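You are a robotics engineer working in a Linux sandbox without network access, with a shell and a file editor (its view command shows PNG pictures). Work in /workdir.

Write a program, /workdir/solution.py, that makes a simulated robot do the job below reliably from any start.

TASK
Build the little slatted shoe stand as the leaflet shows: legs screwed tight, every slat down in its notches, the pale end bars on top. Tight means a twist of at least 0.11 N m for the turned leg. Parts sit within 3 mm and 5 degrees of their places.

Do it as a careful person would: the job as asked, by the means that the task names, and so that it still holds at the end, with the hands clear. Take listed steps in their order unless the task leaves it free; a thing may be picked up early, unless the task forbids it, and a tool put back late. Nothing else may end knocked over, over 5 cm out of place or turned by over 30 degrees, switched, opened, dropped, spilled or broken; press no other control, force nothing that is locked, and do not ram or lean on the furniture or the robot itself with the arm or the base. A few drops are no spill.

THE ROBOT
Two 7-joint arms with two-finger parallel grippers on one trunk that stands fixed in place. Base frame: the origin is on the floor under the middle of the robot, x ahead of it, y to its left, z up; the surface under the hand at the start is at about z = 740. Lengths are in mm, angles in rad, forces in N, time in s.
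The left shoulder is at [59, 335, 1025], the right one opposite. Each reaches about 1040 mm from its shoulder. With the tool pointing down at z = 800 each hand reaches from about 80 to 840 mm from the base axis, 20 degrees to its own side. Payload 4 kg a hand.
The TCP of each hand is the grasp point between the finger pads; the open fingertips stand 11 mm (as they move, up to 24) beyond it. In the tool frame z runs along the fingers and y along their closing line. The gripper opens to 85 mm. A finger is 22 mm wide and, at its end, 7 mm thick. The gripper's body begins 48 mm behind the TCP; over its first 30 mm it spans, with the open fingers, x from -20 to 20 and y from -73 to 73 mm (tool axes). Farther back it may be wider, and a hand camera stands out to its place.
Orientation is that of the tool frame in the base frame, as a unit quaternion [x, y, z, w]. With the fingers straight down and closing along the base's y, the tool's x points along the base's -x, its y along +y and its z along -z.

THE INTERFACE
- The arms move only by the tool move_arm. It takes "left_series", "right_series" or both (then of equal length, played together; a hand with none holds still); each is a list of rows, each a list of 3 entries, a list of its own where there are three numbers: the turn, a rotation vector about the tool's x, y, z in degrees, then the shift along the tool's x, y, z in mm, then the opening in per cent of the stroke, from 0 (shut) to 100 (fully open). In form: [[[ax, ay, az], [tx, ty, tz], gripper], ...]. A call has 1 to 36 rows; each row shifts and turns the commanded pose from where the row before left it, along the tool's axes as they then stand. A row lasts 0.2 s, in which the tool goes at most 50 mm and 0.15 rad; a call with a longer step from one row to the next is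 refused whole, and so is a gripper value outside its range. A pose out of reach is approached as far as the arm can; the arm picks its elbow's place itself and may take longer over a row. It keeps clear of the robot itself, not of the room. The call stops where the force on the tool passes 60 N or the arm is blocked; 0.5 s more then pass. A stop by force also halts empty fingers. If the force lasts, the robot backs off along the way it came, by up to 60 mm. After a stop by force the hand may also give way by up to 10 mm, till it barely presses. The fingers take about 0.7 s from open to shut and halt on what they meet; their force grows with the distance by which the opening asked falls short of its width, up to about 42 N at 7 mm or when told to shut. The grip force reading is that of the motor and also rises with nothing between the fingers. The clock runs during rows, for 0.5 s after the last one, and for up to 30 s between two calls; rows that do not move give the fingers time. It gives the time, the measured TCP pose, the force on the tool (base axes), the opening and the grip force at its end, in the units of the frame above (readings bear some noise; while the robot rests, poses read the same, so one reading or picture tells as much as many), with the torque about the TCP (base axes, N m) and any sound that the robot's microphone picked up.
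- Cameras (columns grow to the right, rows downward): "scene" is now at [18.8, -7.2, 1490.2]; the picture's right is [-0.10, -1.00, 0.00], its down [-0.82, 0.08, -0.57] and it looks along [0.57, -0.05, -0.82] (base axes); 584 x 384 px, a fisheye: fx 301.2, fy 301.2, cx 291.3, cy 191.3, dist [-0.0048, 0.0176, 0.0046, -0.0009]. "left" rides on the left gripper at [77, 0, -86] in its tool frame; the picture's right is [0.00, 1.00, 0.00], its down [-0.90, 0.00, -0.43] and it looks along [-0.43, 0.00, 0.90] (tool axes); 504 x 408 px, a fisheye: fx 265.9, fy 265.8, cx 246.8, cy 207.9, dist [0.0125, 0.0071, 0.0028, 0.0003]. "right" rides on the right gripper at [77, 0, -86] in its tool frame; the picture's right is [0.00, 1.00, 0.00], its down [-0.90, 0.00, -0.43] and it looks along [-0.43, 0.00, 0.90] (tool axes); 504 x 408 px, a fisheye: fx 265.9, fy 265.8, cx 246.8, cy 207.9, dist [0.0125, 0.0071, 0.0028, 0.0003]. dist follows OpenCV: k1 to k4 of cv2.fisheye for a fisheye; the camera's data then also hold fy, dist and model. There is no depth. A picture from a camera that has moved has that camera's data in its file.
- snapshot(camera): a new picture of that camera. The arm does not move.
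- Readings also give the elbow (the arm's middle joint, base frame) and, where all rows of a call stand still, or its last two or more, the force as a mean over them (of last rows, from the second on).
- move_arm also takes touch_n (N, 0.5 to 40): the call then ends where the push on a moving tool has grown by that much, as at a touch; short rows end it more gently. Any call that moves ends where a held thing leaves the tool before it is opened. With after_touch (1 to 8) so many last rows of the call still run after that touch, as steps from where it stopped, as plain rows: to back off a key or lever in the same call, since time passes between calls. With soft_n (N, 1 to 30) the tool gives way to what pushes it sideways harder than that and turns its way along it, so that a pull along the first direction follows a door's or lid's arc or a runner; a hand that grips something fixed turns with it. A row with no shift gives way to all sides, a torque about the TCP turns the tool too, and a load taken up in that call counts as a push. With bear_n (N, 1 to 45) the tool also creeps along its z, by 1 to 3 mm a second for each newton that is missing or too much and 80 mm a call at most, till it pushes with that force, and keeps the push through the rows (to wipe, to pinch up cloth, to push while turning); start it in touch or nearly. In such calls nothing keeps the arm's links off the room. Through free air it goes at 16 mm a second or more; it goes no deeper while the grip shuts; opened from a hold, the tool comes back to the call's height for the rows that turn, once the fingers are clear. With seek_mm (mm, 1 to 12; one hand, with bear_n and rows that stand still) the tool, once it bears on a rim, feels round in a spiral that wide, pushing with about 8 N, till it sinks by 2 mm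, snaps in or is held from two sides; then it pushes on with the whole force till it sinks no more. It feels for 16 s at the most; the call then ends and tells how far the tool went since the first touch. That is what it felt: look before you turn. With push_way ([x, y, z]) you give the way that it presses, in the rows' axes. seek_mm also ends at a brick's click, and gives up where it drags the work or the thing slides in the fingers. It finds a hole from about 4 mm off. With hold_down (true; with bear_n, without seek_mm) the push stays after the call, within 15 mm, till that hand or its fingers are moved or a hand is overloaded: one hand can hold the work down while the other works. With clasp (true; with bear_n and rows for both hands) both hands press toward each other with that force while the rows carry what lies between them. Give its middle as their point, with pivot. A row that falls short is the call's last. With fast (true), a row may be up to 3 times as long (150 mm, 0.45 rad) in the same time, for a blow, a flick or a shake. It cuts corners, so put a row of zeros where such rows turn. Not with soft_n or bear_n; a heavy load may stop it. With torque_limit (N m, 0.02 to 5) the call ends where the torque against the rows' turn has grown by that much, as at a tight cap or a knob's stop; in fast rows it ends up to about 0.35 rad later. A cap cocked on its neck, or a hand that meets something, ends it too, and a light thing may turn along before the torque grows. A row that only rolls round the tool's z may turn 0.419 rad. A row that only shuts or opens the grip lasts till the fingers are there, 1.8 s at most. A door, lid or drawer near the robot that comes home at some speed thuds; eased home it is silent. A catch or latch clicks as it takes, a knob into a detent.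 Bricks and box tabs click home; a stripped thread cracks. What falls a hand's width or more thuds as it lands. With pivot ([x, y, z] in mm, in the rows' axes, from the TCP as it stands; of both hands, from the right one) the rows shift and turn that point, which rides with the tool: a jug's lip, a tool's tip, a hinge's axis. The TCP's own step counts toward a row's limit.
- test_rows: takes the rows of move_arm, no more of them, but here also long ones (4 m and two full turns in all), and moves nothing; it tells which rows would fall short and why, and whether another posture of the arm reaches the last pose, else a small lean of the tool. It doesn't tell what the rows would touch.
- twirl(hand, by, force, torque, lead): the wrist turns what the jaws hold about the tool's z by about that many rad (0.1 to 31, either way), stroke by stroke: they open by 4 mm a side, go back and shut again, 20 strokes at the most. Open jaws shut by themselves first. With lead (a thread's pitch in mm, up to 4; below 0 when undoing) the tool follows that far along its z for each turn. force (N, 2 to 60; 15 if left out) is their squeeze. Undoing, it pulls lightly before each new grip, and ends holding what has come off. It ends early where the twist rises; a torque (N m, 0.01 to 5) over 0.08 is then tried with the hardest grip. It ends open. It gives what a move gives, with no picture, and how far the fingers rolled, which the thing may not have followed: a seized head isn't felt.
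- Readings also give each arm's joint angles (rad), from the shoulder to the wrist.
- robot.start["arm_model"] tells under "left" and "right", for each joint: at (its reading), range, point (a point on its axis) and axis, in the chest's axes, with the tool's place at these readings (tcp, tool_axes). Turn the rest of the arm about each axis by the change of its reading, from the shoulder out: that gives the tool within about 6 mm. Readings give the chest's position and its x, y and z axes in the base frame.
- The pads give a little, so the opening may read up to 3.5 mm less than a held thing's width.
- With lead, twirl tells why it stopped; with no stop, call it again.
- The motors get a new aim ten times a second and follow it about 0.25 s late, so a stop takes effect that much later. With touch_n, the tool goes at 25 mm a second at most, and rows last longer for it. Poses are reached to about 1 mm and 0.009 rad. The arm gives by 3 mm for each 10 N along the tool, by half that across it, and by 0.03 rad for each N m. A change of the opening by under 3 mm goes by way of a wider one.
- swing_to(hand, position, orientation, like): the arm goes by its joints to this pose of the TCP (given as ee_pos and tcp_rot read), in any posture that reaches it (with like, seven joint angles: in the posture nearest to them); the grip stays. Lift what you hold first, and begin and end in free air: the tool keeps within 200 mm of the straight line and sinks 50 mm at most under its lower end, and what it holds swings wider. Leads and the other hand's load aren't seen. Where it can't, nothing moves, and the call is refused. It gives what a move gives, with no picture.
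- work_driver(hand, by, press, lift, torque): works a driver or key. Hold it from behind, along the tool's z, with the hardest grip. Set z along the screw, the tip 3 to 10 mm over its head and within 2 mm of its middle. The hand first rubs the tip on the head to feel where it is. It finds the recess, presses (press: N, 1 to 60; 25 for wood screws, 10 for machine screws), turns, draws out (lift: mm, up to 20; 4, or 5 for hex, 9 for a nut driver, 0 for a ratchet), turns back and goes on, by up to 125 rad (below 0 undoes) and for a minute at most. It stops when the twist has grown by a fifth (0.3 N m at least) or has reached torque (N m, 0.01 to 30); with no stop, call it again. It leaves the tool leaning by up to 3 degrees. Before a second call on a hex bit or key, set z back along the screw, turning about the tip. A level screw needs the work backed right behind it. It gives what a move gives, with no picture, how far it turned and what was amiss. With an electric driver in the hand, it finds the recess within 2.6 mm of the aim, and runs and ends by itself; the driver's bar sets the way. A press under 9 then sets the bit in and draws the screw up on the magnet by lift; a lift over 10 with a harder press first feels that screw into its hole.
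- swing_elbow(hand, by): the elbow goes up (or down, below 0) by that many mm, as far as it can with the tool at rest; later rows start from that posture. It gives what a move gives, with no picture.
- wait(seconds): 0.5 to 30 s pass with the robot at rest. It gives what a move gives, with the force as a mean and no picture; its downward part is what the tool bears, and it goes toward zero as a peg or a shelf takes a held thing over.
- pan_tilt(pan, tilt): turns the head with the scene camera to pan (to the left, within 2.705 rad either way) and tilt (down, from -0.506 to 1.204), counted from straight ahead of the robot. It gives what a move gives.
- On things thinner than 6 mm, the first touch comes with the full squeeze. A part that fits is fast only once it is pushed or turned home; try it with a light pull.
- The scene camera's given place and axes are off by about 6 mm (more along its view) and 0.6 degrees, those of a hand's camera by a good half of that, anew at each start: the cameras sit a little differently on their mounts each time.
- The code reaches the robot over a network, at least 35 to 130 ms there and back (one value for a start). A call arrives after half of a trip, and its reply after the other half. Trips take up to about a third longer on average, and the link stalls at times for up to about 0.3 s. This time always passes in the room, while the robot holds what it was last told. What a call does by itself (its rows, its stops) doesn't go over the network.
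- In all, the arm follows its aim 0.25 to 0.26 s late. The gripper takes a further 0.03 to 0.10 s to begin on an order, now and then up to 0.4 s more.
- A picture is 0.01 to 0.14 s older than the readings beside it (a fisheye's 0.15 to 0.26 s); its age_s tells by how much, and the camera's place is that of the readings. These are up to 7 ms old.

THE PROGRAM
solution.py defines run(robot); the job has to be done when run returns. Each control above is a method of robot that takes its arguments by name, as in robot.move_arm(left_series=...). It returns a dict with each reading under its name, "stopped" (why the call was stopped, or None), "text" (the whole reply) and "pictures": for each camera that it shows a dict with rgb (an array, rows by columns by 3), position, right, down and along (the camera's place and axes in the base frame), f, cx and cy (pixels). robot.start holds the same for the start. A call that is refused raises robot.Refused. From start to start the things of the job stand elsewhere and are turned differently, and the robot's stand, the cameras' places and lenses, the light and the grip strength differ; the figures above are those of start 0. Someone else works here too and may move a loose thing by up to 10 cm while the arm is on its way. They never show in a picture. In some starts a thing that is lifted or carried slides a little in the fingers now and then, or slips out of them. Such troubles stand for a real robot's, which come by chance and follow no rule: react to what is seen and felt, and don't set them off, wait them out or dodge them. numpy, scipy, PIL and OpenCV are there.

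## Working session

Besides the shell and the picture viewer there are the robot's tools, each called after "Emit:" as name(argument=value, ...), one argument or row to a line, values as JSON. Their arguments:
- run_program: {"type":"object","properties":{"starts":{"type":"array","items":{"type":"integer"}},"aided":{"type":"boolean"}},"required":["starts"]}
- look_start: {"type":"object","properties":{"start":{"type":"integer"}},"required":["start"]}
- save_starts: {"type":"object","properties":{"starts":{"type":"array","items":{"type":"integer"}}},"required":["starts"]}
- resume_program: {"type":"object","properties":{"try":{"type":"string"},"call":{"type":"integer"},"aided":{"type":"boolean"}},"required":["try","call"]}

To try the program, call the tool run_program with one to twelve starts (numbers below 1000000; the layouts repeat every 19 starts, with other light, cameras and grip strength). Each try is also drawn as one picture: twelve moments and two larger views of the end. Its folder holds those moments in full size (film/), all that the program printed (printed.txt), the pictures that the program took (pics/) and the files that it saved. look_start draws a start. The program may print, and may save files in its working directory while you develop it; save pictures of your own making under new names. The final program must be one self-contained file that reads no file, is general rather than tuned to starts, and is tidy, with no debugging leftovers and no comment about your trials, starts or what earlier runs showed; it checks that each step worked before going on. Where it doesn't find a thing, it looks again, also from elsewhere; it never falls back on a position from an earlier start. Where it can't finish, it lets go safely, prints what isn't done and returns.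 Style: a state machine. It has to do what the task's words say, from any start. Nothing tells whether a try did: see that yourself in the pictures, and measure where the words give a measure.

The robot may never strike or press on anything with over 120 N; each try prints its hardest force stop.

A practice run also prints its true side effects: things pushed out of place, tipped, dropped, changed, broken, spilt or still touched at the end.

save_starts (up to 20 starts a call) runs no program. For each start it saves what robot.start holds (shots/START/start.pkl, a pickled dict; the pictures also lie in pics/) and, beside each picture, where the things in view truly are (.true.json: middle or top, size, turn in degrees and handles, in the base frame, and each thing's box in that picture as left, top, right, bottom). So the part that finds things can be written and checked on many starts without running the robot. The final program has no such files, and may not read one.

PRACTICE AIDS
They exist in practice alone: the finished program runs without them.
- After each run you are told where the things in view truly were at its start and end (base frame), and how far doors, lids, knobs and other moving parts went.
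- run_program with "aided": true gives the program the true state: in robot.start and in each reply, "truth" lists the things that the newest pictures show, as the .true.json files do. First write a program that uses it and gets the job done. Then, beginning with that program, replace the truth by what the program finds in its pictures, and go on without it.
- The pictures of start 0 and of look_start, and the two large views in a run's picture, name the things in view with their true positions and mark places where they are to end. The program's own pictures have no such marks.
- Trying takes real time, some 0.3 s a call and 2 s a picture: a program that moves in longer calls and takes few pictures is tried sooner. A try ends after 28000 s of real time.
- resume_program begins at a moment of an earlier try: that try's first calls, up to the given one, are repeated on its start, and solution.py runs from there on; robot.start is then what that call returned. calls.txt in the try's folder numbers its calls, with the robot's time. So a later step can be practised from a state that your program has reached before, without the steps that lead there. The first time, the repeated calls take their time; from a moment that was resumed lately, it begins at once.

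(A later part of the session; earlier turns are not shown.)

```bash
cd /workdir; cat src/a_geometry.py src/b_vision.py
```

```text
"""Builds the little slatted shoe stand with two arms.

The hand cameras are calibrated on the base frame. Every part is found by its colour and measured
by fitting its edges to the pictures: on the table, in the hand and on the stand. A state machine
then works through the leaflet: lower slats, legs, rails, upper slats, end bars.

Lengths are in mm and angles in rad. A pose is a 4 x 4 matrix. A part's x runs along it and its z
points up; a leg's z is its axis. Poses of the stand's places are counted from the base frame, whose
origin is in its middle, level with the tops of its rails.
"""
import functools
import itertools
from dataclasses import dataclass
from enum import Enum, auto

import cv2
import numpy as np
from scipy.spatial.transform import Rotation

deg = np.radians
norm = np.linalg.norm

TABLE_Z, MAT_Z = 740.0, 749.0
STUD_X, STUD_Y = 150.0, 60.0        # places of the studs, and so of the legs
BLOCK_TOP, STUD_TOP = 2.0, 14.0     # heights over the frame's origin
FRAME_HEIGHT = 38.0                 # of that origin over the mat
LEG_SHOULDER, LEG_LENGTH = 117.0, 159.0
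NOTCH_DEPTH = 5.0


# ------------------------------------------------------------------------------------------ poses

def pose(x=0.0, y=0.0, z=0.0, yaw=0.0, pitch=0.0, roll=0.0):
    result = np.eye(4)
    result[:3, :3] = Rotation.from_euler("ZYX", [yaw, pitch, roll]).as_matrix()
    result[:3, 3] = x, y, z
    return result


def from_twist(twist):
    result = np.eye(4)
    result[:3, :3] = Rotation.from_rotvec(twist[3:]).as_matrix()
    result[:3, 3] = twist[:3]
    return result


def to_twist(T):
    return np.r_[T[:3, 3], Rotation.from_matrix(T[:3, :3]).as_rotvec()]


def inverse(T):
    result = np.eye(4)
    result[:3, :3] = T[:3, :3].T
    result[:3, 3] = -T[:3, :3].T @ T[:3, 3]
    return result


def apply(T, points):
    return np.asarray(points, float) @ T[:3, :3].T + T[:3, 3]


def shifted(T, x=0.0, y=0.0, z=0.0):
    """The pose, or all these poses, moved along the base's axes."""
    result = T.copy()
    result[..., :3, 3] += x, y, z
    return result


def turned(T, yaw):
    """The pose turned about the vertical through its origin."""
    result = pose(yaw=yaw) @ T
    result[:3, 3] = T[:3, 3]
    return result


def yaw_of(T):
    return np.arctan2(T[1, 0], T[0, 0])


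def tilt_of(T):
    return np.arccos(np.clip(T[2, 2], -1, 1))


def unit(vectors):
    return vectors / np.maximum(norm(vectors, axis=-1, keepdims=True), 1e-9)


def box(x0, x1, y0, y1, z0, z1):
    return np.sort(np.array([[x0, y0, z0], [x1, y1, z1]], float), axis=0)


def ray_hits(eye, points, boxes, limit=1.0, shrink=0.15):
    """Tells which rays from the eye meet a box before `limit` times the way to their point."""
    way = points - eye
    way = np.where(np.abs(way) < 1e-9, 1e-9, way)[:, None]
    low, high = (boxes[:, 0] + shrink - eye) / way, (boxes[:, 1] - shrink - eye) / way
    enter, leave = np.minimum(low, high).max(-1), np.maximum(low, high).min(-1)
    return ((enter < leave) & (enter < limit) & (leave > 0)).any(1)


def box_distance(points, boxes):
    """Signed distance from each point to each box."""
    out = np.abs(points[:, None] - boxes.mean(1)) - (boxes[:, 1] - boxes[:, 0]) / 2
    return norm(np.maximum(out, 0), axis=-1) + np.minimum(out.max(-1), 0)


def box_skin(boxes, step):
    """Points on the faces of the boxes."""
    clouds = []
    for low, high in boxes:
        axes = [np.linspace(a, b, int(np.ceil((b - a) / step)) + 1) for a, b in zip(low, high)]
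        grid = np.stack(np.meshgrid(*axes), -1).reshape(-1, 3)
        clouds.append(grid[((grid == low) | (grid == high)).any(1)])
    return np.vstack(clouds)


# ----------------------------------------------------------------------------------------- shapes

def line(start, end, count):
    """Edge samples, each a point and a direction, along a straight edge."""
    start, end = np.array(start, float), np.array(end, float)
    share = (np.arange(count)[:, None] + 1) / (count + 1)
    return np.hstack([start + share * (end - start), np.tile(unit(end - start), (count, 1))])


def polygon(corners, count):
    return [line(corners[i], corners[i - 1], count) for i in range(len(corners))]


def ring(x, y, z, radius, count):
    angle = np.arange(count) * 2 * np.pi / count
    cos, sin = np.cos(angle), np.sin(angle)
    return np.c_[x + radius * cos, y + radius * sin, z + 0 * cos, -sin, cos, 0 * cos]


def cuboid_edges(a, b, c, counts):
    edges = []
    for s, t in itertools.product((-1, 1), repeat=2):
        edges += [line((-a, s * b, t * c), (a, s * b, t * c), counts[0]),
                  line((s * a, -b, t * c), (s * a, b, t * c), counts[1]),
                  line((s * a, t * b, -c), (s * a, t * b, c), counts[2])]
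    return edges


def notched_beam(half_length, outer, inner, top, notches):
    """Edges and boxes of a beam whose notches open toward its side at y = inner."""
    back, floor, bottom = outer + 7.6 * np.sign(inner - outer), top - NOTCH_DEPTH, top - 21.8
    edges = [line((-half_length, y, z), (half_length, y, z), 40)
             for y, z in ((outer, top), (outer, bottom), (inner, bottom))]
    boxes = [box(-half_length, half_length, outer, inner, bottom, floor),
             box(-half_length, half_length, outer, back, bottom, top)]
    ends = np.r_[-half_length, np.c_[notches - 14, notches + 14].ravel(), half_length]
    for x0, x1 in ends.reshape(-1, 2):
        edges.append(line((x0, inner, top), (x1, inner, top), int((x1 - x0) / 5)))
        boxes.append(box(x0, x1, outer, inner, bottom, top))
    for x0, x1 in ends[1:-1].reshape(-1, 2):
        edges.append(line((x0, inner, floor), (x1, inner, floor), 5))
        for z in (top, floor):
            edges += [line((x0, inner, z), (x0, back, z), 4), line((x1, inner, z), (x1, back, z), 4),
                      line((x0, back, z), (x1, back, z), 5)]
    return edges, boxes


class Shape:
    """A thing made of boxes: its edges for the cameras and its bulk for the clearances."""

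    def __init__(self, name, colour, edges, boxes, bulk=None, symmetry=1):
        self.name, self.colour = name, colour
        self.edges, self.boxes = np.vstack(edges), np.array(boxes)
        self.bulk = self.boxes if bulk is None else np.array(bulk)
        low, high = self.bulk[:, 0].min(0), self.bulk[:, 1].max(0)
        self.centre, self.half = (low + high) / 2, (high - low) / 2
        self.skin = box_skin(self.bulk, 7.0)
        self.turns = np.arange(symmetry) * 2 * np.pi / symmetry     # about z, that leave it looking the same

    def outline(self, eye):
        """The edge samples that an eye at this place in the shape's frame sees."""
        return self.edges[~ray_hits(eye, self.edges[:, :3], self.boxes)]

    def covers(self, eye, points):
        return ray_hits(eye, points, self.boxes, limit=np.inf, shrink=0.0)


class Turned(Shape):
    """A thing turned about its z, given by its radius at each height."""

    def __init__(self, name, colour, profile, rims, sides, bulk):
        self.heights, self.radii = np.array(profile, float).T
        self.sides = np.array(sides, float)
        rings = [ring(0, 0, z, self.radius(z), count) for z, count in rims]
        super().__init__(name, colour, rings, bulk, bulk, 12)
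        self.skin = np.vstack([ring(0, 0, z, self.radius(z), 10)[:, :3]
                               for z in np.linspace(0, self.heights[-1], 20)])

    def radius(self, z):
        return np.interp(z, self.heights, self.radii, left=0.0, right=0.0)

    def pierced(self, eye, points, distances, depth):
        path = points[:, None] + unit(eye - points)[:, None] * distances[:, None]
        return (norm(path[..., :2], axis=-1) < self.radius(path[..., 2]) - depth).any(1)

    def outline(self, eye):
        z, radius = self.sides, self.radius(self.sides)
        slope = (self.radius(z + 1) - self.radius(z - 1)) / 2
        cosine = (radius + slope * (eye[2] - z)) / max(norm(eye[:2]), 1e-6)
        samples = [self.edges]
        for side in (-1, 1):
            angle = np.arctan2(eye[1], eye[0]) + side * np.arccos(np.clip(cosine, -1, 1))
            points = np.c_[radius * np.cos(angle), radius * np.sin(angle), z]
            along = unit(np.cross(np.c_[np.cos(angle), np.sin(angle), -slope], eye - points))
            samples.append(np.hstack([points, along])[np.abs(cosine) < 1])
        samples = np.vstack(samples)
        return samples[~self.pierced(eye, samples[:, :3], np.arange(1.5, 160, 3.0), 0.2)]

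    def covers(self, eye, points):
        return self.pierced(eye, points, np.arange(-160, 160, 3.0), 0.0)


def make_frame():
    edges, boxes, bulk = [], [], []
    for s in (-1, 1):
        beam = notched_beam(STUD_X - 17.3, s * (STUD_Y + 14.85), s * (STUD_Y - 14.85), 0.0, LOWER_NOTCHES)
        edges, boxes = edges + beam[0], boxes + beam[1]
        edges += [line((s * STUD_X + side, -42.7, z), (s * STUD_X + side, 42.7, z), 14)
                  for side in (-11.85, 11.85) for z in (0.0, -21.8)]
        boxes.append(box(s * STUD_X - 11.85, s * STUD_X + 11.85, -STUD_Y, STUD_Y, -21.8, 0))
        bulk += [box(-STUD_X, STUD_X, s * (STUD_Y - 15), s * (STUD_Y + 15), -22, 0), boxes[-1]]
    for x, y in STUDS:
        corners = [(x + i * 17.3, y + j * 17.3, BLOCK_TOP) for i, j in ((1, 1), (1, -1), (-1, -1), (-1, 1))]
        edges += polygon(corners, 6) + [ring(x, y, STUD_TOP, 3.9, 8)]
        boxes.append(box(x - 17.3, x + 17.3, y - 17.3, y + 17.3, -24, BLOCK_TOP))
        bulk += [box(x - 17.5, x + 17.5, y - 17.5, y + 17.5, -FRAME_HEIGHT, BLOCK_TOP),
                 box(x - 4, x + 4, y - 4, y + 4, BLOCK_TOP, STUD_TOP)]
    return Shape("frame", "red", edges, boxes, bulk)


def make_rail():
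    edges, boxes = notched_beam(166.9, -14.8, 14.8, 10.9, UPPER_NOTCHES)
    for s in (-1, 1):
        edges += [line((s * 166.9, -14.8, z), (s * 166.9, 14.8, z), 6) for z in (-10.9, 10.9)]
        edges.append(ring(s * STUD_X, 0, 10.9, 6.5, 14))
    return Shape("rail", "red", edges, boxes, [box(-167, 167, -15, 15, -11, 11)])


def make_leg():
    profile = [(0, 14), (11, 14), (13, 11.5), (17, 13.2), (22, 10.5), (30, 11.8), (40, 13.4), (50, 14.4),
               (60, 14.8), (70, 14.4), (80, 13.2), (90, 11.4), (95, 10.5), (99, 13.2), (104, 11.5), (105, 14),
               (LEG_SHOULDER, 14), (LEG_SHOULDER + 0.01, 5.5), (155, 5.5), (LEG_LENGTH, 3.8)]
    rims = [(0, 28), (LEG_SHOULDER, 28), (LEG_LENGTH, 10)]
    sides = np.r_[3, 7, np.arange(32, 90, 4), 108, 111, 114, np.arange(122, 154, 4)]
    bulk = [box(-14, 14, -14, 14, 0, LEG_SHOULDER), box(-5.5, 5.5, -5.5, 5.5, LEG_SHOULDER, LEG_LENGTH)]
    return Turned("leg", "red", profile, rims, sides, bulk)


def make_leaflet():
    """The tent card as a staircase, counted from the mat on which it stands."""
    steps = [box(-213, 213, -76 - 0.57 * z, -380 + 0.57 * z, z, z + 15) for z in range(0, 270, 15)]
    card = Shape("leaflet", None, [np.zeros((0, 6))], steps)
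    card.skin = np.array([(x, y, step[1, 2]) for step in steps for y in step[:, 1] for x in np.linspace(-213, 213, 43)])
    return card


LOWER_NOTCHES = 50.0 * (np.arange(5) - 2)
UPPER_NOTCHES = 44.0 * (np.arange(6) - 2.5)
STUDS = [(x, y) for y in (STUD_Y, -STUD_Y) for x in (-STUD_X, STUD_X)]

FRAME, RAIL, LEG, LEAFLET = make_frame(), make_rail(), make_leg(), make_leaflet()
SLAT = Shape("slat", "red", cuboid_edges(66.3, 12.8, 6.6, (24, 7, 2)), [box(-66.3, 66.3, -12.8, 12.8, -6.6, 6.6)],
             [box(-66.5, 66.5, -13, 13, -7, 7)], 2)
BAR = Shape("end bar", "pale",
            cuboid_edges(76.85, 13.8, 6.25, (26, 7, 2))
            + [ring(x, 0, z, 6.45, 14) for x in (-STUD_Y, STUD_Y) for z in (-6.25, 6.25)],
            [box(-76.85, 76.85, -13.8, 13.8, -6.25, 6.25)], [box(-77, 77, -14, 14, -6.5, 6.5)], 2)
MAT = Shape("mat", "not table", polygon([(465, 281.5, 0), (465, -281.5, 0), (-465, -281.5, 0), (-465, 281.5, 0)], 30),
            [box(-465, 465, -281.5, 281.5, -9, 0)])
TABLE_TOP = box(-584, 584, -480, 291, -1e3, 1e3)    # inside its rim, counted from the mat


@dataclass(eq=False)
class Thing:
    shape: Shape
    pose: np.ndarray
    failures: int = 0

    @property
    def middle(self):
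        return apply(self.pose, self.shape.centre)


CAMERA = (77.0, 0.0, -86.0)     # in the tool frame


def fingertip(width):
    """How far the fingertips stand beyond the TCP at this opening."""
    return np.interp(width, [14, 26, 36, 45, 60, 85], [24.2, 23.9, 22.9, 21.8, 18.9, 10.8])


def finger_boxes(width):
    """Both fingers from their tips back to the gripper's body, in the tool frame."""
    tip, half = fingertip(width), width / 2
    links = [(11, half, half + 7.2, tip - 19, tip), (11, half, half + 14, tip - 38, tip - 19),
             (19, half, half + 30, tip - 60, tip - 36), (20, min(half, 22), 73, -80, tip - 58)]
    return np.array([box(-x, x, s * y0, s * y1, z0, z1) for x, y0, y1, z0, z1 in links for s in (-1, 1)]
                    + [box(-38, 38, -45, 45, -150, -68)])


def hand_boxes(width):
    """Fingers, body, camera and wrist."""
    return np.vstack([finger_boxes(width), [box(-20, 20, -30, 30, -80, -48), box(-43, 43, -73, 73, -150, -78),
                                            box(20, 105, -25, 25, -115, -62), box(0, 90, -48, 48, -200, -135),
                                            box(-48, 48, -48, 48, -350, -150)]])


@functools.cache
def hand_skin(width):
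    return box_skin(hand_boxes(width)[:-1], 14.0)


# ----------------------------------------------------------------------------------------- vision

def ramp(values, low, high):
    return np.clip((values - low) / (high - low), 0, 1)


def sample(image, pixels):
    """The image at these pixels, given as an array of any shape that ends in (column, row)."""
    flat = pixels.reshape(-1, 2).astype(np.float32)
    padded = np.vstack([flat, np.zeros((-len(flat) % 512, 2), np.float32)]).reshape(-1, 512, 2)
    values = cv2.remap(image, padded, None, cv2.INTER_CUBIC, borderMode=cv2.BORDER_REPLICATE)
    return values.reshape(-1, *image.shape[2:])[:len(flat)].reshape(pixels.shape[:-1] + image.shape[2:])


class View:
    """A picture with its camera. The colour maps are taken relative to the mat's colour in it."""

    def __init__(self, picture, camera, mount, mat_points, tool=None, width=None):
        self.camera, self.tool, self.width = camera, tool, width
        self.rgb = np.asarray(picture["rgb"])[..., :3]
        self.focal = np.array([picture["f"], picture["fy"]])
        self.centre = np.array([picture["cx"], picture["cy"]])
        self.dist = np.asarray(picture["dist"], float)
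        self.stated = np.eye(4)
        axes = np.array([picture["right"], picture["down"], picture["along"]], float).T
        self.stated[:3, :3] = Rotation.from_matrix(axes).as_matrix()
        self.stated[:3, 3] = picture["position"]
        self.set_mount(mount)
        self.map_colours(mat_points)

    def set_mount(self, mount):
        """Takes the camera's offset from its stated place, and marks what the fingers hide."""
        self.pose = self.stated @ mount
< truncated lines 352-392 >
...np.clip(pixels[..., 0], 0, width - 1).astype(int)]

    def hidden(self, points, things):
        result = np.zeros(len(points), bool)
        rays = unit(points - self.eye)
        for thing in things:
            way = apply(thing.pose, thing.shape.centre) - self.eye
            if not (norm(np.cross(rays, way), axis=1) < norm(thing.shape.half) + 2).any():
                continue
            back = inverse(thing.pose)
            result |= ray_hits(apply(back, self.eye), apply(back, points), thing.shape.bulk, 0.995, -1.0)
        return result

    def region(self, outline):
        """The part of the picture inside a closed line of points."""
        blank = np.zeros(self.clear.shape, np.uint8)
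        return cv2.fillPoly(blank, [self.project(outline).round().astype(np.int32)], 1) > 0

    def shadow(self, things):
        """The part of the picture that shows neither the fingers nor these things."""
        blind = np.zeros(self.clear.shape, np.uint8)
        for thing in things:
            for part in thing.shape.bulk:
                pixels = self.project(apply(thing.pose, box_skin([part], 40.0)))
                cv2.fillConvexPoly(blind, cv2.convexHull(pixels.round().astype(np.int32)), 1)
        return self.clear & (cv2.dilate(blind, np.ones((3, 3), np.uint8)) == 0)


@dataclass
class Edges:
    """A shape's visible edge samples in one view."""
    points: np.ndarray
    pixels: np.ndarray
    normals: np.ndarray     # across the edge, in the picture
    inward: np.ndarray      # on the silhouette, 1 or -1 as the normal points into the shape or out; else 0
    crowded: np.ndarray     # another edge runs close beside it
    lengthwise: np.ndarray  # the edge runs along the shape's longest side


def visible_edges(view, thing, others=()):
    shape, T = thing.shape, thing.pose
    eye = apply(inverse(T), view.eye)
    samples = shape.outline(eye)
    points = apply(T, samples[:, :3])
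    keep = view.shows(view.project(points))
    keep[keep] = ~view.hidden(points[keep], others)
    local, along, points = samples[keep, :3], samples[keep, 3:], points[keep]
    pixels = view.project(points)
    tangents = unit(view.project(apply(T, local + 0.5 * along)) - pixels)
    normals = np.c_[tangents[:, 1], -tangents[:, 0]]
    across = unit(np.cross(along, local - eye)) * 0.7
    sense = np.sign(((view.project(apply(T, local + across)) - pixels) * normals).sum(1))
    inward = sense * (shape.covers(eye, local + across).astype(int) - shape.covers(eye, local - across))
    gap = normals @ pixels.T - (normals * pixels).sum(1)[:, None]
    run = tangents @ pixels.T - (tangents * pixels).sum(1)[:, None]
    apart = norm(np.cross(local[None] - local[:, None], along[:, None]), axis=-1) > 3.5
    crowded = ((np.abs(gap) < 2.5) & (np.abs(run) < 4) & apart & (np.abs(tangents @ tangents.T) > 0.9)).any(1)
    return Edges(points, pixels, normals, inward, crowded, np.abs(along[:, shape.half.argmax()]) > 0.7)


def find_edges(view, edges, channel, reach):
    """Searches along each normal; gives the offset to the edge in pixels and how sure that is (0 to 1)."""
    if len(edges.pixels) == 0:
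        return np.zeros(0), np.zeros(0)
    steps = np.arange(-reach - 1, reach + 1.01, 0.5)
    tangents = edges.normals[:, ::-1] * (1, -1)
    pixels = edges.pixels[:, None] + steps[:, None] * edges.normals[:, None]
    profile = np.mean([sample(view.maps[channel], pixels + side * tangents[:, None]) for side in (-1.2, 0, 1.2)], 0)
    change = profile[:, 2:] - profile[:, :-2]
    if channel == "rgb":
        slope = norm(change, axis=-1) / 20 * np.where(edges.crowded & (edges.inward == 0), 0, 1)[:, None]
    else:
        slope = change * edges.inward[:, None] / 0.25
    steps, middle = steps[2:-2], slope[:, 1:-1]
    peaks = (middle >= slope[:, :-2]) & (middle > slope[:, 2:]) & view.shows(pixels[:, 2:-2])
    merit = np.where(peaks, np.clip(middle, 0, 1.5) * np.exp(-0.5 * (steps / (0.6 * reach)) ** 2), 0)
    best, row = merit.argmax(1), np.arange(len(merit))
    before, peak, after = (slope[row, best + k] for k in range(3))
    offset = steps[best] + 0.25 * np.clip((before - after) / np.minimum(before - 2 * peak + after, -1e-6), -1, 1)
    return offset, np.where(merit[row, best] > 0, ramp(peak, 0.2, 0.7), 0)


def edge_gradient(view, edges):
    """Pixels along its normal that each sample moves for a millimetre along each axis of the base."""
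    moved = view.project(edges.points[:, None] + 0.1 * np.eye(3)) - edges.pixels[:, None]
    return (moved * edges.normals[:, None]).sum(-1) / 0.1


def twist_rows(T, points, gradient):
    """The same for a twist of the frame T, which carries the points."""
    local = gradient @ T[:3, :3]
    return np.hstack([local, np.cross(apply(inverse(T), points), local)])


def robust_solve(rows, offsets, sureness, scale, stiffness, drift):
    """The least squares step with Cauchy weights, pulled back toward where the search began."""
    step = np.zeros(rows.shape[1])
    for width in (4 * scale, 2 * scale, scale, scale):
        weights = sureness / (1 + ((offsets - rows @ step) / width) ** 2) / (2 * scale) ** 2
        normal = rows.T @ (rows * weights[:, None]) + np.diag(stiffness)
        step = np.linalg.solve(normal, rows.T @ (weights * offsets) - stiffness * drift)
    return step


def slack(shift, turn):
    """How far a pose may be off, in mm and degrees, as one number or one for each of its axes."""
    return np.r_[np.broadcast_to(shift, 3), deg(np.broadcast_to(turn, 3))]


COARSE = (("colour", 10), ("colour", 6), ("colour", 4), ("rgb", 3), ("rgb", 2), ("rgb", 2))
FINE = (("rgb", 4), ("rgb", 3), ("rgb", 2), ("rgb", 2))
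OUTLINE = (("colour", 4), ("colour", 2))


@dataclass
class Fit:
    pose: np.ndarray
    score: float = 0.0      # share of the visible edges found in their place; ends weigh as much as sides
    count: int = 0          # visible edge samples

    def good(self, score=0.6, count=30):
        return self.score >= score and self.count >= count


def fit(views, shape, guess, freedom, others=(), passes=COARSE, riders=()):
    """Moves the shape from the guess until its edges, and those of things fixed to it, lie on the pictures'."""
    T = guess
    for channel, reach in passes:
        members = [Thing(shape, T)] + [Thing(rider.shape, T @ rider.pose) for rider in riders]
        findings = []
        for view, member in itertools.product(views, members):
            edges = visible_edges(view, member, [*others, *(each for each in members if each is not member)])
            findings.append((twist_rows(T, edges.points, edge_gradient(view, edges)),
                             *find_edges(view, edges, shape.colour if channel == "colour" else channel, reach),
                             ~edges.crowded | (edges.inward != 0), edges.lengthwise))
        rows, offsets, sureness, judged, lengthwise = (np.concatenate(each) for each in zip(*findings))
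        if judged.sum() < 8:
            return Fit(T)
        step = robust_solve(rows, offsets, sureness, reach / 5, freedom ** -2.0, to_twist(inverse(guess) @ T))
        T = T @ from_twist(step)
    found = sureness * (1 - ramp(np.abs(offsets - rows @ step), 0.7, 1.4))
    shares = [found[group].mean() for group in (judged & lengthwise, judged & ~lengthwise) if group.sum() >= 4]
    return Fit(T, np.mean(shares), int(judged.sum()))


class Grip:
    """A part in the fingers, as one view shows it. It can slide, sink and turn about their closing line."""

    def __init__(self, view, held):
        self.view, self.shape, self.guess = view, held.shape, view.tool @ held.pose
        self.closing, self.along = np.round(np.abs(held.pose[1, :3])), np.eye(3)[held.shape.half.argmax()]
        self.across = 1 - self.closing - self.along

    def fit(self, start, slide, sink, turn, passes):
        shifts = slide * self.along + sink * self.across + 0.4 * self.closing
        turns = turn * self.closing + 0.4 * self.across + 0.01 * self.along
        return fit([self.view], self.shape, start, slack(shifts + 0.01, turns + 0.01), (), passes)

    def search(self, slides, sinks, turns):
        pivot = pose(*apply(inverse(self.guess) @ self.view.tool, (0, 0, 18)))
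        starts = (self.guess @ pivot @ from_twist(np.r_[slide * self.along + sink * self.across, deg(turn) * self.closing])
                  @ inverse(pivot) for slide, sink, turn in itertools.product(slides, sinks, turns))
        return max((self.fit(start, 4, 0.4 + np.ptp(sinks) / 3, 0.4 + np.ptp(turns) / 10, COARSE) for start in starts),
                   key=lambda each: each.score)

    def as_before(self):
        return self.fit(self.guess, 1, 0.5, 1, FINE).good(0.5)

    def measure(self):
        """Fits the part against the mat; searches only as far as needed."""
        found = self.fit(self.guess, *((0.5, 2, 1.5) if self.shape is LEG else (3, 0.3, 0.3)), COARSE[1:])
        for enough, *ranges in ((0.68, range(-54, 55, 6), [0], [0]), (0.62, range(-40, 41, 10), (-5, 0, 5), range(-24, 25, 8))):
            if not found.good(enough):
                found = max(found, self.search(*ranges), key=lambda each: each.score)
        if self.shape is SLAT and abs(apply(inverse(found.pose), self.view.eye)[0]) < SLAT.half[0] + 2:
            found.pose = self.fit(found.pose, 1, 0, 0, OUTLINE).pose    # its rounded edges each show as two
        return found


def calibrate(views, frame, others):
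    """Fits the frame and each hand camera's offset on its mount to views from many sides."""
    cameras = sorted({view.camera for view in views})
    mounts = {camera: np.eye(4) for camera in cameras}
    freedom = np.r_[slack((30, 30, 0.01), (0.01, 0.01, 10)), np.tile(slack(4, 0.5), len(cameras))]
    for channel, reach in (("red", 12), ("red", 8), ("red", 5), *3 * [("rgb", 3)], *4 * [("rgb", 2)]):
        rows, offsets, sureness = [], [], []
        for view in views:
            edges = visible_edges(view, Thing(FRAME, frame), others)
            gradient = edge_gradient(view, edges)
            block = np.zeros((len(gradient), len(freedom)))
            column = 6 + 6 * cameras.index(view.camera)
            block[:, :6] = twist_rows(frame, edges.points, gradient)
            block[:, column:column + 6] = -twist_rows(view.pose, edges.points, gradient)
            offset, sure = find_edges(view, edges, channel, reach)
            rows.append(block)
            offsets.append(offset)
            sureness.append(sure)
        drift = np.r_[np.zeros(6), np.concatenate([to_twist(mounts[camera]) for camera in cameras])]
        step = robust_solve(np.vstack(rows), np.concatenate(offsets), np.concatenate(sureness), reach / 5,
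                            freedom ** -2.0, drift)
        frame = frame @ from_twist(step[:6])
        for i, camera in enumerate(cameras):
            mounts[camera] = mounts[camera] @ from_twist(step[6 + 6 * i:12 + 6 * i])
        for view in views:
            view.set_mount(mounts[view.camera])
    return frame, mounts


def known_mean(layers, least=1):
    return np.nansum(layers, 0) / np.maximum((~np.isnan(layers)).sum(0), least).astype(np.float32)


class Chart:
    """A grid over the table into which the views' colour maps are drawn from above."""

    def __init__(self, low, high, cell):
        self.low, self.cell = np.array(low, float), cell
        self.grid = np.stack(np.meshgrid(*[np.arange(a, b, cell) for a, b in zip(low, high)], indexing="ij"), -1)

    def cells(self, points):
        index = np.clip(np.round((points[:, :2] - self.low) / self.cell), 0, np.array(self.grid.shape[:2]) - 1)
        return tuple(index.astype(int).T)

    def layers(self, views, masks, channel, z):
        """The colour map of each view at height z; NaN where that view can't tell."""
        points = np.dstack([self.grid, np.full(self.grid.shape[:2], z)])
        result = []
        for view, mask in zip(views, masks):
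            pixels = view.project(points).astype(np.float32)
            seen = cv2.remap(mask.astype(np.uint8), pixels, None, cv2.INTER_NEAREST) > 0
            seen &= norm(points[..., :2] - view.eye[:2], axis=-1) < 1.7 * (view.eye[2] - z)
            result.append(np.where(seen, cv2.remap(view.maps[channel], pixels, None, cv2.INTER_LINEAR), np.nan))
        return np.array(result, np.float32)

    def hull(self, views, masks, channel, z, witnesses=1):
        """Where the views agree that the colour fills that place; NaN where too few can tell."""
        layers = np.sort(self.layers(views, masks, channel, z), axis=0)
        count = (~np.isnan(layers)).sum(0)
        lenient = np.take_along_axis(layers, (count[None] >= 4).astype(int), 0)[0]
        return np.where(count >= witnesses, (layers[0] + lenient) / 2, np.nan)

    def mean(self, views, masks, channel, z):
        return known_mean(self.layers(views, masks, channel, z))

    def matches(self, image, terms, floor, limit, turns=60):
        """Places (x, y, yaw) where a template fits; a term is (weight, length, width, x, y) of a patch."""
        image, size = np.nan_to_num(image).astype(np.float32), int(np.ceil(np.hypot(*image.shape))) + 20
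        best, best_yaw = np.full(image.shape, -1, np.float32), np.zeros(image.shape)
        for yaw in np.arange(turns) * np.pi / turns:
            turn = cv2.getRotationMatrix2D((image.shape[1] / 2, image.shape[0] / 2), -np.degrees(yaw), 1)
            turn[:, 2] += (size - np.array(image.shape[::-1])) / 2
            turned, merit = cv2.warpAffine(image, turn, (size, size)), 0
            for weight, length, width, x, y in terms:
                mean = cv2.blur(turned, (int(width / self.cell) | 1, int(length / self.cell) | 1))
                merit = merit + weight * np.roll(mean, (-round(x / self.cell), -round(y / self.cell)), (0, 1))
            merit = cv2.warpAffine(merit, turn, image.shape[::-1], flags=cv2.INTER_LINEAR | cv2.WARP_INVERSE_MAP)
            best_yaw[merit > best] = yaw
            best = np.maximum(best, merit)
        found = []
        while len(found) < limit and best.max() > floor:
            cell = np.unravel_index(best.argmax(), best.shape)
            found.append((*self.grid[cell], best_yaw[cell]))
            local = (self.grid - self.grid[cell]) @ pose(yaw=best_yaw[cell])[:2, :2]
            best[(np.abs(local[..., 0]) < 0.45 * terms[0][1] + 12) & (np.abs(local[..., 1]) < 18)] = -1
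        return found


def stick_template(length, width):
    return [(1.0, length - 8, width - 8, 0, 0)] + [term for s in (-1, 1) for term in (
        (-0.25, length, 6, 0, s * (width / 2 + 7)), (-0.25, 8, width - 8, s * (length / 2 + 8), 0))]


POST_TEMPLATE = [(1.4, 24, 24, 0, 0), (-1.4, 60, 60, 0, 0)]
FRAME_TEMPLATE = [(0.5, 320, 22, 0, STUD_Y), (0.5, 320, 22, 0, -STUD_Y), (0.25, 18, 130, STUD_X, 0),
                  (0.25, 18, 130, -STUD_X, 0), (-0.8, 240, 50, 0, 0), (-0.2, 14, 130, 185, 0),
                  (-0.2, 14, 130, -185, 0)]
MAT_TEMPLATE = [(0.5, 90, 550, 520, 0), (0.5, 90, 550, -520, 0), (-2.0, 920, 550, 0, 0)]
```

```bash
cd /workdir; sed -n 33,76p src/b_vision.py; cat src/c_scene.py
```

```text
        self.pose = self.stated @ mount
        self.eye = self.pose[:3, 3]
        rows, columns = np.indices(self.rgb.shape[:2])
        blind = (np.hypot(columns - self.centre[0], rows - self.centre[1]) > 1.08 * self.focal[0]).astype(np.uint8)
        if self.tool is not None:
            for part in finger_boxes(self.width):
                pixels = self.project(apply(self.tool, box_skin([part], 15.0)))
                cv2.fillConvexPoly(blind, cv2.convexHull(pixels.round().astype(np.int32)), 1)
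        blind[[0, -1]] = blind[:, [0, -1]] = 1
        self.clear = cv2.dilate(blind, np.ones((7, 7), np.uint8)) == 0

    def map_colours(self, mat_points):
        logs = np.log(cv2.GaussianBlur(self.rgb.astype(np.float32), (0, 0), 0.8) + 4)
        tints = np.dstack([logs[..., 0] - logs[..., 1], logs[..., 1] - logs[..., 2], logs[..., 1]])
        pixels = self.project(mat_points)
        seen = sample(tints, pixels[self.shows(pixels)]) if self.shows(pixels).sum() > 50 else tints[::8, ::8]
        seen = seen.reshape(-1, 3)
        tan = (seen[:, 1] > 0.12) & (seen[:, 0] > 0.05) & (seen[:, 0] < seen[:, 1] + 0.15)
        seen = seen[tan] if tan.sum() > 20 else seen
        mat = np.median(seen, axis=0)
        for reach in (0.12, 0.08, 0.05):
            near = norm(seen[:, :2] - mat[:2], axis=1) < reach
            mat = np.median(seen[near], axis=0) if near.any() else mat
        redness, yellowness, light = np.moveaxis(tints - mat, -1, 0)
        glare = ramp(-yellowness, 0.09, 0.17) * ramp(redness - 0.6 * yellowness, -0.1, -0.02)
        red = np.maximum(ramp(redness - 0.3 * np.maximum(yellowness, 0), 0.08, 0.2), glare)
        teal = ramp(-redness, 0.2, 0.35) * (1 - red)
        pale = ramp(yellowness + 0.5 * redness + 0.15 * np.clip(light, 0, 0.3), 0.035, 0.11) * (1 - red)
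        self.maps = {"red": red, "pale": pale, "table": teal, "not table": 1 - teal,
                     "rgb": self.rgb.astype(np.float32) * np.float32(140 / np.exp(mat[2]))}

    def project(self, points):
        local = (points - self.eye) @ self.pose[:3, :3]
        radius = np.maximum(np.hypot(local[..., 0], local[..., 1]), 1e-9)
        angle = np.arctan2(radius, local[..., 2])
        bent = angle * np.polyval(np.r_[self.dist[::-1], 1], np.minimum(angle, 1.6) ** 2)
        return local[..., :2] * (bent / radius)[..., None] * self.focal + self.centre

    def shows(self, pixels):
        height, width = self.clear.shape
        return self.clear[np.clip(pixels[..., 1], 0, height - 1).astype(int),
                          np.clip(pixels[..., 0], 0, width - 1).astype(int)]

    def hidden(self, points, things):
# ------------------------------------------------------------------------------------------ scene

@dataclass(eq=False)
class Place:
    """Where a part belongs, counted from the frame."""
    name: str
    shape: Shape
    pose: np.ndarray
    depth: float                # how far the part sinks from where it could catch on a rim
    seated: np.ndarray = None   # the pose in which the part was seen there

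    @property
    def play(self):
        """How far the part may be off and still go in."""
        return 0.9 if self.shape is SLAT else 1.6


def leaflet_steps():
    shoulder = BLOCK_TOP + LEG_SHOULDER
    dowel = LEG_LENGTH - LEG_SHOULDER
    across = np.pi / 2
    return [
        [Place(f"lower slat {i + 1}", SLAT, pose(x, 0, 7 - NOTCH_DEPTH, across), NOTCH_DEPTH)
         for i, x in enumerate(LOWER_NOTCHES)],
        [Place(f"leg {i + 1}", LEG, pose(x, y, BLOCK_TOP), STUD_TOP - BLOCK_TOP) for i, (x, y) in enumerate(STUDS)],
        [Place(f"rail {i + 1}", RAIL, pose(0, y, shoulder + 11, np.pi * (y > 0)), dowel)
         for i, y in enumerate((STUD_Y, -STUD_Y))],
        [Place(f"upper slat {i + 1}", SLAT, pose(x, 0, shoulder + 22 + 7 - NOTCH_DEPTH, across), NOTCH_DEPTH)
         for i, x in enumerate(UPPER_NOTCHES)],
        [Place(f"end bar {i + 1}", BAR, pose(x, 0, shoulder + 22 + 6.5, across), dowel - 22)
         for i, x in enumerate((-STUD_X, STUD_X))]]


def tidied(shape, T):
    """Of the poses that look the same, the one with z most upward; a lying leg gets its x upward."""
    if shape is LEG:
        return T @ pose(yaw=np.arctan2(T[2, 1], T[2, 0]) if tilt_of(T) > deg(20) else -yaw_of(T))
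    return T @ pose(roll=np.pi) if shape is not RAIL and T[2, 2] < 0 else T


def overlap(one, other):
    """The share of a thing's skin that lies in or at another."""
    points = apply(inverse(other.pose) @ one.pose, one.shape.skin)
    return (box_distance(points, other.shape.bulk).min(1) < -2.5).mean()


class Scene:
    """What is known of the table: the furniture, the stand so far and the loose parts."""

    def __init__(self, frame, mat):
        self.frame, self.mat, self.leaflet = Thing(FRAME, frame), Thing(MAT, mat), Thing(LEAFLET, mat)
        self.steps = leaflet_steps()
        self.places = [place for step in self.steps for place in step]
        self.loose = []

    def built(self, *shapes):
        return [Thing(place.shape, self.frame.pose @ place.seated) for place in self.places
                if place.seated is not None and (place.shape in shapes or not shapes)]

    def things(self, *but):
        return [thing for thing in (self.frame, self.leaflet, *self.built(), *self.loose) if thing not in but]

    def open_places(self):
        """The places still empty in the first step of the leaflet that isn't done."""
        empty = ([place for place in step if place.seated is None] for step in self.steps)
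        return next((places for places in empty if places), [])

    def missing(self, shape):
        needed = sum(place.shape is shape and place.seated is None for place in self.places)
        return needed - sum(thing.shape is shape for thing in self.loose)

    def ground(self, points, margin=2.0):
        """The height of the mat, the table or its rim under these points."""
        local = apply(inverse(self.mat.pose), points)
        on_mat = (np.abs(local[..., :2]) < MAT.half[:2] + margin).all(-1)
        inside = ((local > TABLE_TOP[0] + margin) & (local < TABLE_TOP[1] - margin)).all(-1)
        return np.where(on_mat, MAT_Z, np.where(inside, TABLE_Z, RIM_Z))

    def chart(self, cell):
        corners = apply(self.mat.pose, box_skin([TABLE_TOP], 1e4))[:, :2]
        return Chart(corners.min(0) - 30, corners.max(0) + 30, cell)

    def cloud(self, but, near, radius):
        """The points on all things that lie within the radius of a place."""
        clouds = [apply(thing.pose, thing.shape.skin) for thing in self.things(but)
                  if norm(thing.middle - near) < radius + norm(thing.shape.half)]
        points = np.vstack([np.zeros((0, 3)), *clouds])
        return points[norm(points - near, axis=1) < radius]

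    def heights(self, chart, things, margin):
        """A map of the things' heights, spread by the margin."""
        image = np.zeros(chart.grid.shape[:2], np.float32)
        for thing in things:
            points = apply(thing.pose, thing.shape.skin)
            np.maximum.at(image, chart.cells(points), points[:, 2])
        size = 2 * int(np.ceil(margin / chart.cell)) + 1
        return cv2.dilate(image, cv2.getStructuringElement(cv2.MORPH_ELLIPSE, (size, size)))

    # Measuring the stand

    def target(self, place):
        """The pose that a part has to take; an upper slat goes where the rails' notches are seen to be."""
        T, rails = self.frame.pose @ place.pose, self.built(RAIL)
        if place.shape is RAIL:         # a little outward on its dowels, which leaves the slats more room
            return T @ pose(y=-0.4)
        if place.shape is SLAT and len(rails) == 2:
            near, far = (apply(rail.pose, (side * place.pose[0, 3], 0, 0)) for side, rail in zip((-1, 1), rails))
            return pose(*(near + far)[:2] / 2, T[2, 3], np.arctan2(*(near - far)[1::-1]))
        return T

    def locate_stand(self, views, in_front=()):
        """Fits the frame with its legs and rails; tells whether it was found."""
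        riders = [Thing(place.shape, place.seated) for place in self.places
                  if place.seated is not None and place.shape in (LEG, RAIL)]
        others = [*in_front, *self.built(SLAT, BAR), *self.loose]
        for shift, turn, passes in ((3, 1, FINE), (10, 4, (("rgb", 12), ("rgb", 8), ("rgb", 5), *FINE))):
            found = fit(views, FRAME, self.frame.pose, slack((shift, shift, 0.01), (0.01, 0.01, turn)), others, passes, riders)
            if found.good(0.6, 60):
                self.frame.pose = found.pose
                return True
        return False

    def locate_built(self, views, place, freedom, in_front=()):
        """Fits the part at a place, beginning where it was last seen or else where it belongs."""
        seated, place.seated = place.seated, None
        others = [*in_front, *self.things()]
        place.seated = seated
        guess = self.target(place) if seated is None else self.frame.pose @ seated
        return fit(views, place.shape, guess, freedom, others, FINE)

    def locate_rails(self, views, in_front):
        """Follows the rails, which have a little play on their dowels."""
        for place in self.places:
            if place.shape is RAIL and place.seated is not None:
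                found = self.locate_built(views, place, slack((0.7, 0.7, 0.3), (0.3, 0.1, 0.3)), in_front)
                if found.good(0.6, 60):
                    self.seat(place, found.pose)

    def seat(self, place, T):
        """Records a part at its place if this pose is near enough to it."""
        error = to_twist(inverse(self.frame.pose @ place.pose) @ T)
        if norm(error[:2]) > 2.4 or abs(error[2]) > 2.0 or norm(error[3:]) > deg(3.5):
            return False
        place.seated = place.pose if place.shape is LEG else place.pose @ pose(*error[:2], yaw=error[5])
        return True

    # Finding the loose parts

    def measure(self, views, thing, guesses, freedom, passes=COARSE):
        """Fits a part in the few views that show most of it from near by."""
        others = self.things(thing)
        points = apply(guesses[0], thing.shape.edges[::5, :3])

        def worth(view):
            seen = view.shows(view.project(points)) & ~view.hidden(points, others)
            return seen.mean() / norm(view.eye - points.mean(0)) ** 2

        chosen = sorted(views, key=worth, reverse=True)[:4]
        fits = [fit(chosen, thing.shape, guess, freedom, others, passes) for guess in guesses]
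        top = max(each.score for each in fits)
        return max((self.rested(chosen, thing.shape, each, others) for each in fits if each.score >= top - 0.1),
                   key=lambda each: each.score)

    def rested(self, views, shape, found, others):
        """Fits again with the part flat, if it lies nearly so and its middle is over the highest ground under it."""
        T = found.pose
        points = apply(T, shape.skin)
        ground, level = self.ground(points, -2.0), self.ground(apply(T, shape.centre), -2.0)
        axis = np.eye(3)[np.abs(T[2, :3]).argmax()]
        up = axis * np.sign(T[2, :3])
        if not found.good(0.4):
            return found
        if ground.max() > level or points[:, 2].min() > level + 5 or T[2, :3] @ up < 0.97:
            sunk = np.clip((ground - points[:, 2]).max() - 0.5, 0, 3)
            return Fit(shifted(T, z=sunk), found.score, found.count)
        T = T @ from_twist(np.r_[0, 0, 0, np.cross(up, T[2, :3])])
        T = shifted(T, z=level - apply(T, shape.skin)[:, 2].min())
        return fit(views, shape, T, slack(2.05 - 2 * axis, 0.05 + 2 * axis), others, FINE)

    def adopt(self, views, shape, guesses, freedom):
        """Takes a part into the scene if one of the guesses leads to a good fit in a free place."""
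        thing = Thing(shape, guesses[0])
        if self.missing(shape) <= 0 or any(overlap(thing, other) > 0.15 for other in self.things()):
            return
        found = self.measure(views, thing, guesses, freedom)
        thing.pose = tidied(shape, found.pose)
        sunk = TABLE_Z - apply(thing.pose, shape.skin)[:, 2].min()
        if found.good(0.55, 50) and sunk < 4 and all(overlap(thing, other) < 0.05 for other in self.things()):
            self.loose.append(thing)

    def masks(self, views):
        """For each view, the part of it that shows the table inside its rim and nothing known so far."""
        corners = [(*TABLE_TOP[ends, [0, 1]], RIM_Z - MAT_Z) for ends in ([0, 0], [1, 0], [1, 1], [0, 1])]
        rim = apply(self.mat.pose, np.vstack(polygon(corners, 40)[::-1])[:, :3])
        return [view.shadow(self.things()) & view.region(rim) for view in views]

    def find_standing_legs(self, views, chart):
        masks = self.masks(views)
        image = known_mean([chart.hull(views, masks, "red", MAT_Z + z, 2) for z in (20, 40, 60, 80)], 2)
        for x, y, _ in chart.matches(image * self.on_table(chart), POST_TEMPLATE, 0.3, 14, turns=1):
            guess = pose(x, y, self.ground((x, y, 0)))
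            self.adopt(views, LEG, [guess], slack((8, 8, 4), (2, 2, 0.01)))

    def find_lying(self, views, chart, shape, length, width, attitudes, floor):
        fuse = chart.mean if shape is BAR else chart.hull
        image = fuse(views, self.masks(views), shape.colour, MAT_Z + 5)
        for x, y, yaw in chart.matches(image, stick_template(length, width), floor, self.missing(shape) + 6):
            guesses = [self.laid(shape, pose(x, y, 0, yaw) @ attitude @ pose(*-shape.centre)) for attitude in attitudes]
            self.adopt(views, shape, guesses, slack(6, (12, 4, 5)) if shape is not LEG else slack(8, (5, 5, 0.01)))

    def on_table(self, chart):
        local = apply(inverse(self.mat.pose), np.dstack([chart.grid, chart.grid[..., 0] * 0]))
        return ((local > TABLE_TOP[0]) & (local < TABLE_TOP[1])).all(-1)

    def laid(self, shape, T, margin=2.0):
        """The pose moved up or down until the part rests at the ground's mean height."""
        points = apply(T, shape.skin)
        return shifted(T, z=self.ground(points, margin).mean() - points[:, 2].min())

    def refresh(self, view, part):
        """Measures a part from near by; tells whether it and the things round it are still there."""
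        found = self.measure([view], part, [part.pose], STILL[part.shape is LEG], COARSE[1:])
        if not found.good(0.6):
            return False
        part.pose = found.pose
        if part.shape is SLAT and tilt_of(part.pose) < deg(5):      # its rounded edges each show as two
            part.pose = fit([view], SLAT, part.pose, slack((1, 1, 0.01), (0.01, 0.01, 1)), self.things(part), OUTLINE).pose
        return True

    def settle(self, view, part):
        """Takes a part that has just been set down back into the scene; a tipped one has fallen over."""
        T, shape = part.pose, part.shape
        guesses = [T]
        if shape is not LEG and abs(T[2, 1]) > 0.3:
            roll = np.arctan2(T[2, 1], T[2, 2])
            flat = T @ pose(roll=np.trunc(roll / (np.pi / 2)) * np.pi / 2 - roll)
            guesses = [self.laid(shape, shifted(flat, *(shift * unit(T[:2, 1])))) for shift in (-16, -8, 0, 8, 16)]
        found = self.measure([view], part, guesses, slack(5, (3, 3, 0.01 if shape is LEG else 5)))
        if found.good(0.6):
            part.pose = tidied(shape, found.pose)
            self.loose.append(part)
        return found.good(0.6)

    def find_parts(self, views):
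        """Checks the parts known so far against new views, and looks for all others."""
        for thing in list(self.loose):
            found = self.measure(views, thing, [thing.pose], STILL[thing.shape is LEG], FINE)
            thing.pose = tidied(thing.shape, found.pose)
            if not found.good(0.55, 50):
                self.loose.remove(thing)
        chart = self.chart(2.0)
        if self.missing(LEG) > 0:
            self.find_standing_legs(views, chart)
        for shape, length, width, attitudes, floor in LYING:
            if self.missing(shape) > 0:
                self.find_lying(views, chart, shape, length, width, attitudes, floor)


def attitudes(yaws, rolls, pitch=0):
    return [pose(yaw=deg(yaw), pitch=deg(pitch), roll=deg(roll)) for yaw in yaws for roll in rolls]


RIM_Z = TABLE_Z + 3
STILL = {False: slack(2.5, (3, 1.5, 2)), True: slack(2.5, (1.5, 1.5, 0.01))}
LYING = [(RAIL, 334, 30, attitudes((0, 180), (0, 15, -15)), 0.55),
         (SLAT, 133, 26, attitudes((0,), (0, 25, -25, 90)), 0.5),
         (BAR, 154, 28, attitudes((0,), (0, 25, -25, 90)), 0.3),
         (LEG, 117, 26, [turn @ pose(21) @ pose(pitch=np.pi / 2) for turn in attitudes((0, 180), (0,))], 0.5),
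         (RAIL, 334, 24, attitudes((0, 180), (90, -90, 180)), 0.5),
         (SLAT, 133, 16, attitudes((0,), (90, 0, 25, -25)), 0.35)]


def find_mat(views, near):
    chart = Chart(near[:2] - (500, 750), near[:2] + (500, 750), 6.0)
    image = chart.mean(views, [view.clear for view in views], "table", TABLE_Z)
    guesses = [pose(x, y, MAT_Z, yaw) for x, y, yaw in chart.matches(image, MAT_TEMPLATE, 0.2, 1, turns=36)]
    guesses.append(pose(near[0], near[1], MAT_Z, np.pi / 2))
    passes = [("colour", reach) for reach in (30, 20, 10, 5, 3)]
    fits = [fit(views, MAT, guess, slack((40, 40, 0.01), (0.01, 0.01, 4)), passes=passes) for guess in guesses]
    return max(fits, key=lambda each: each.score)
```

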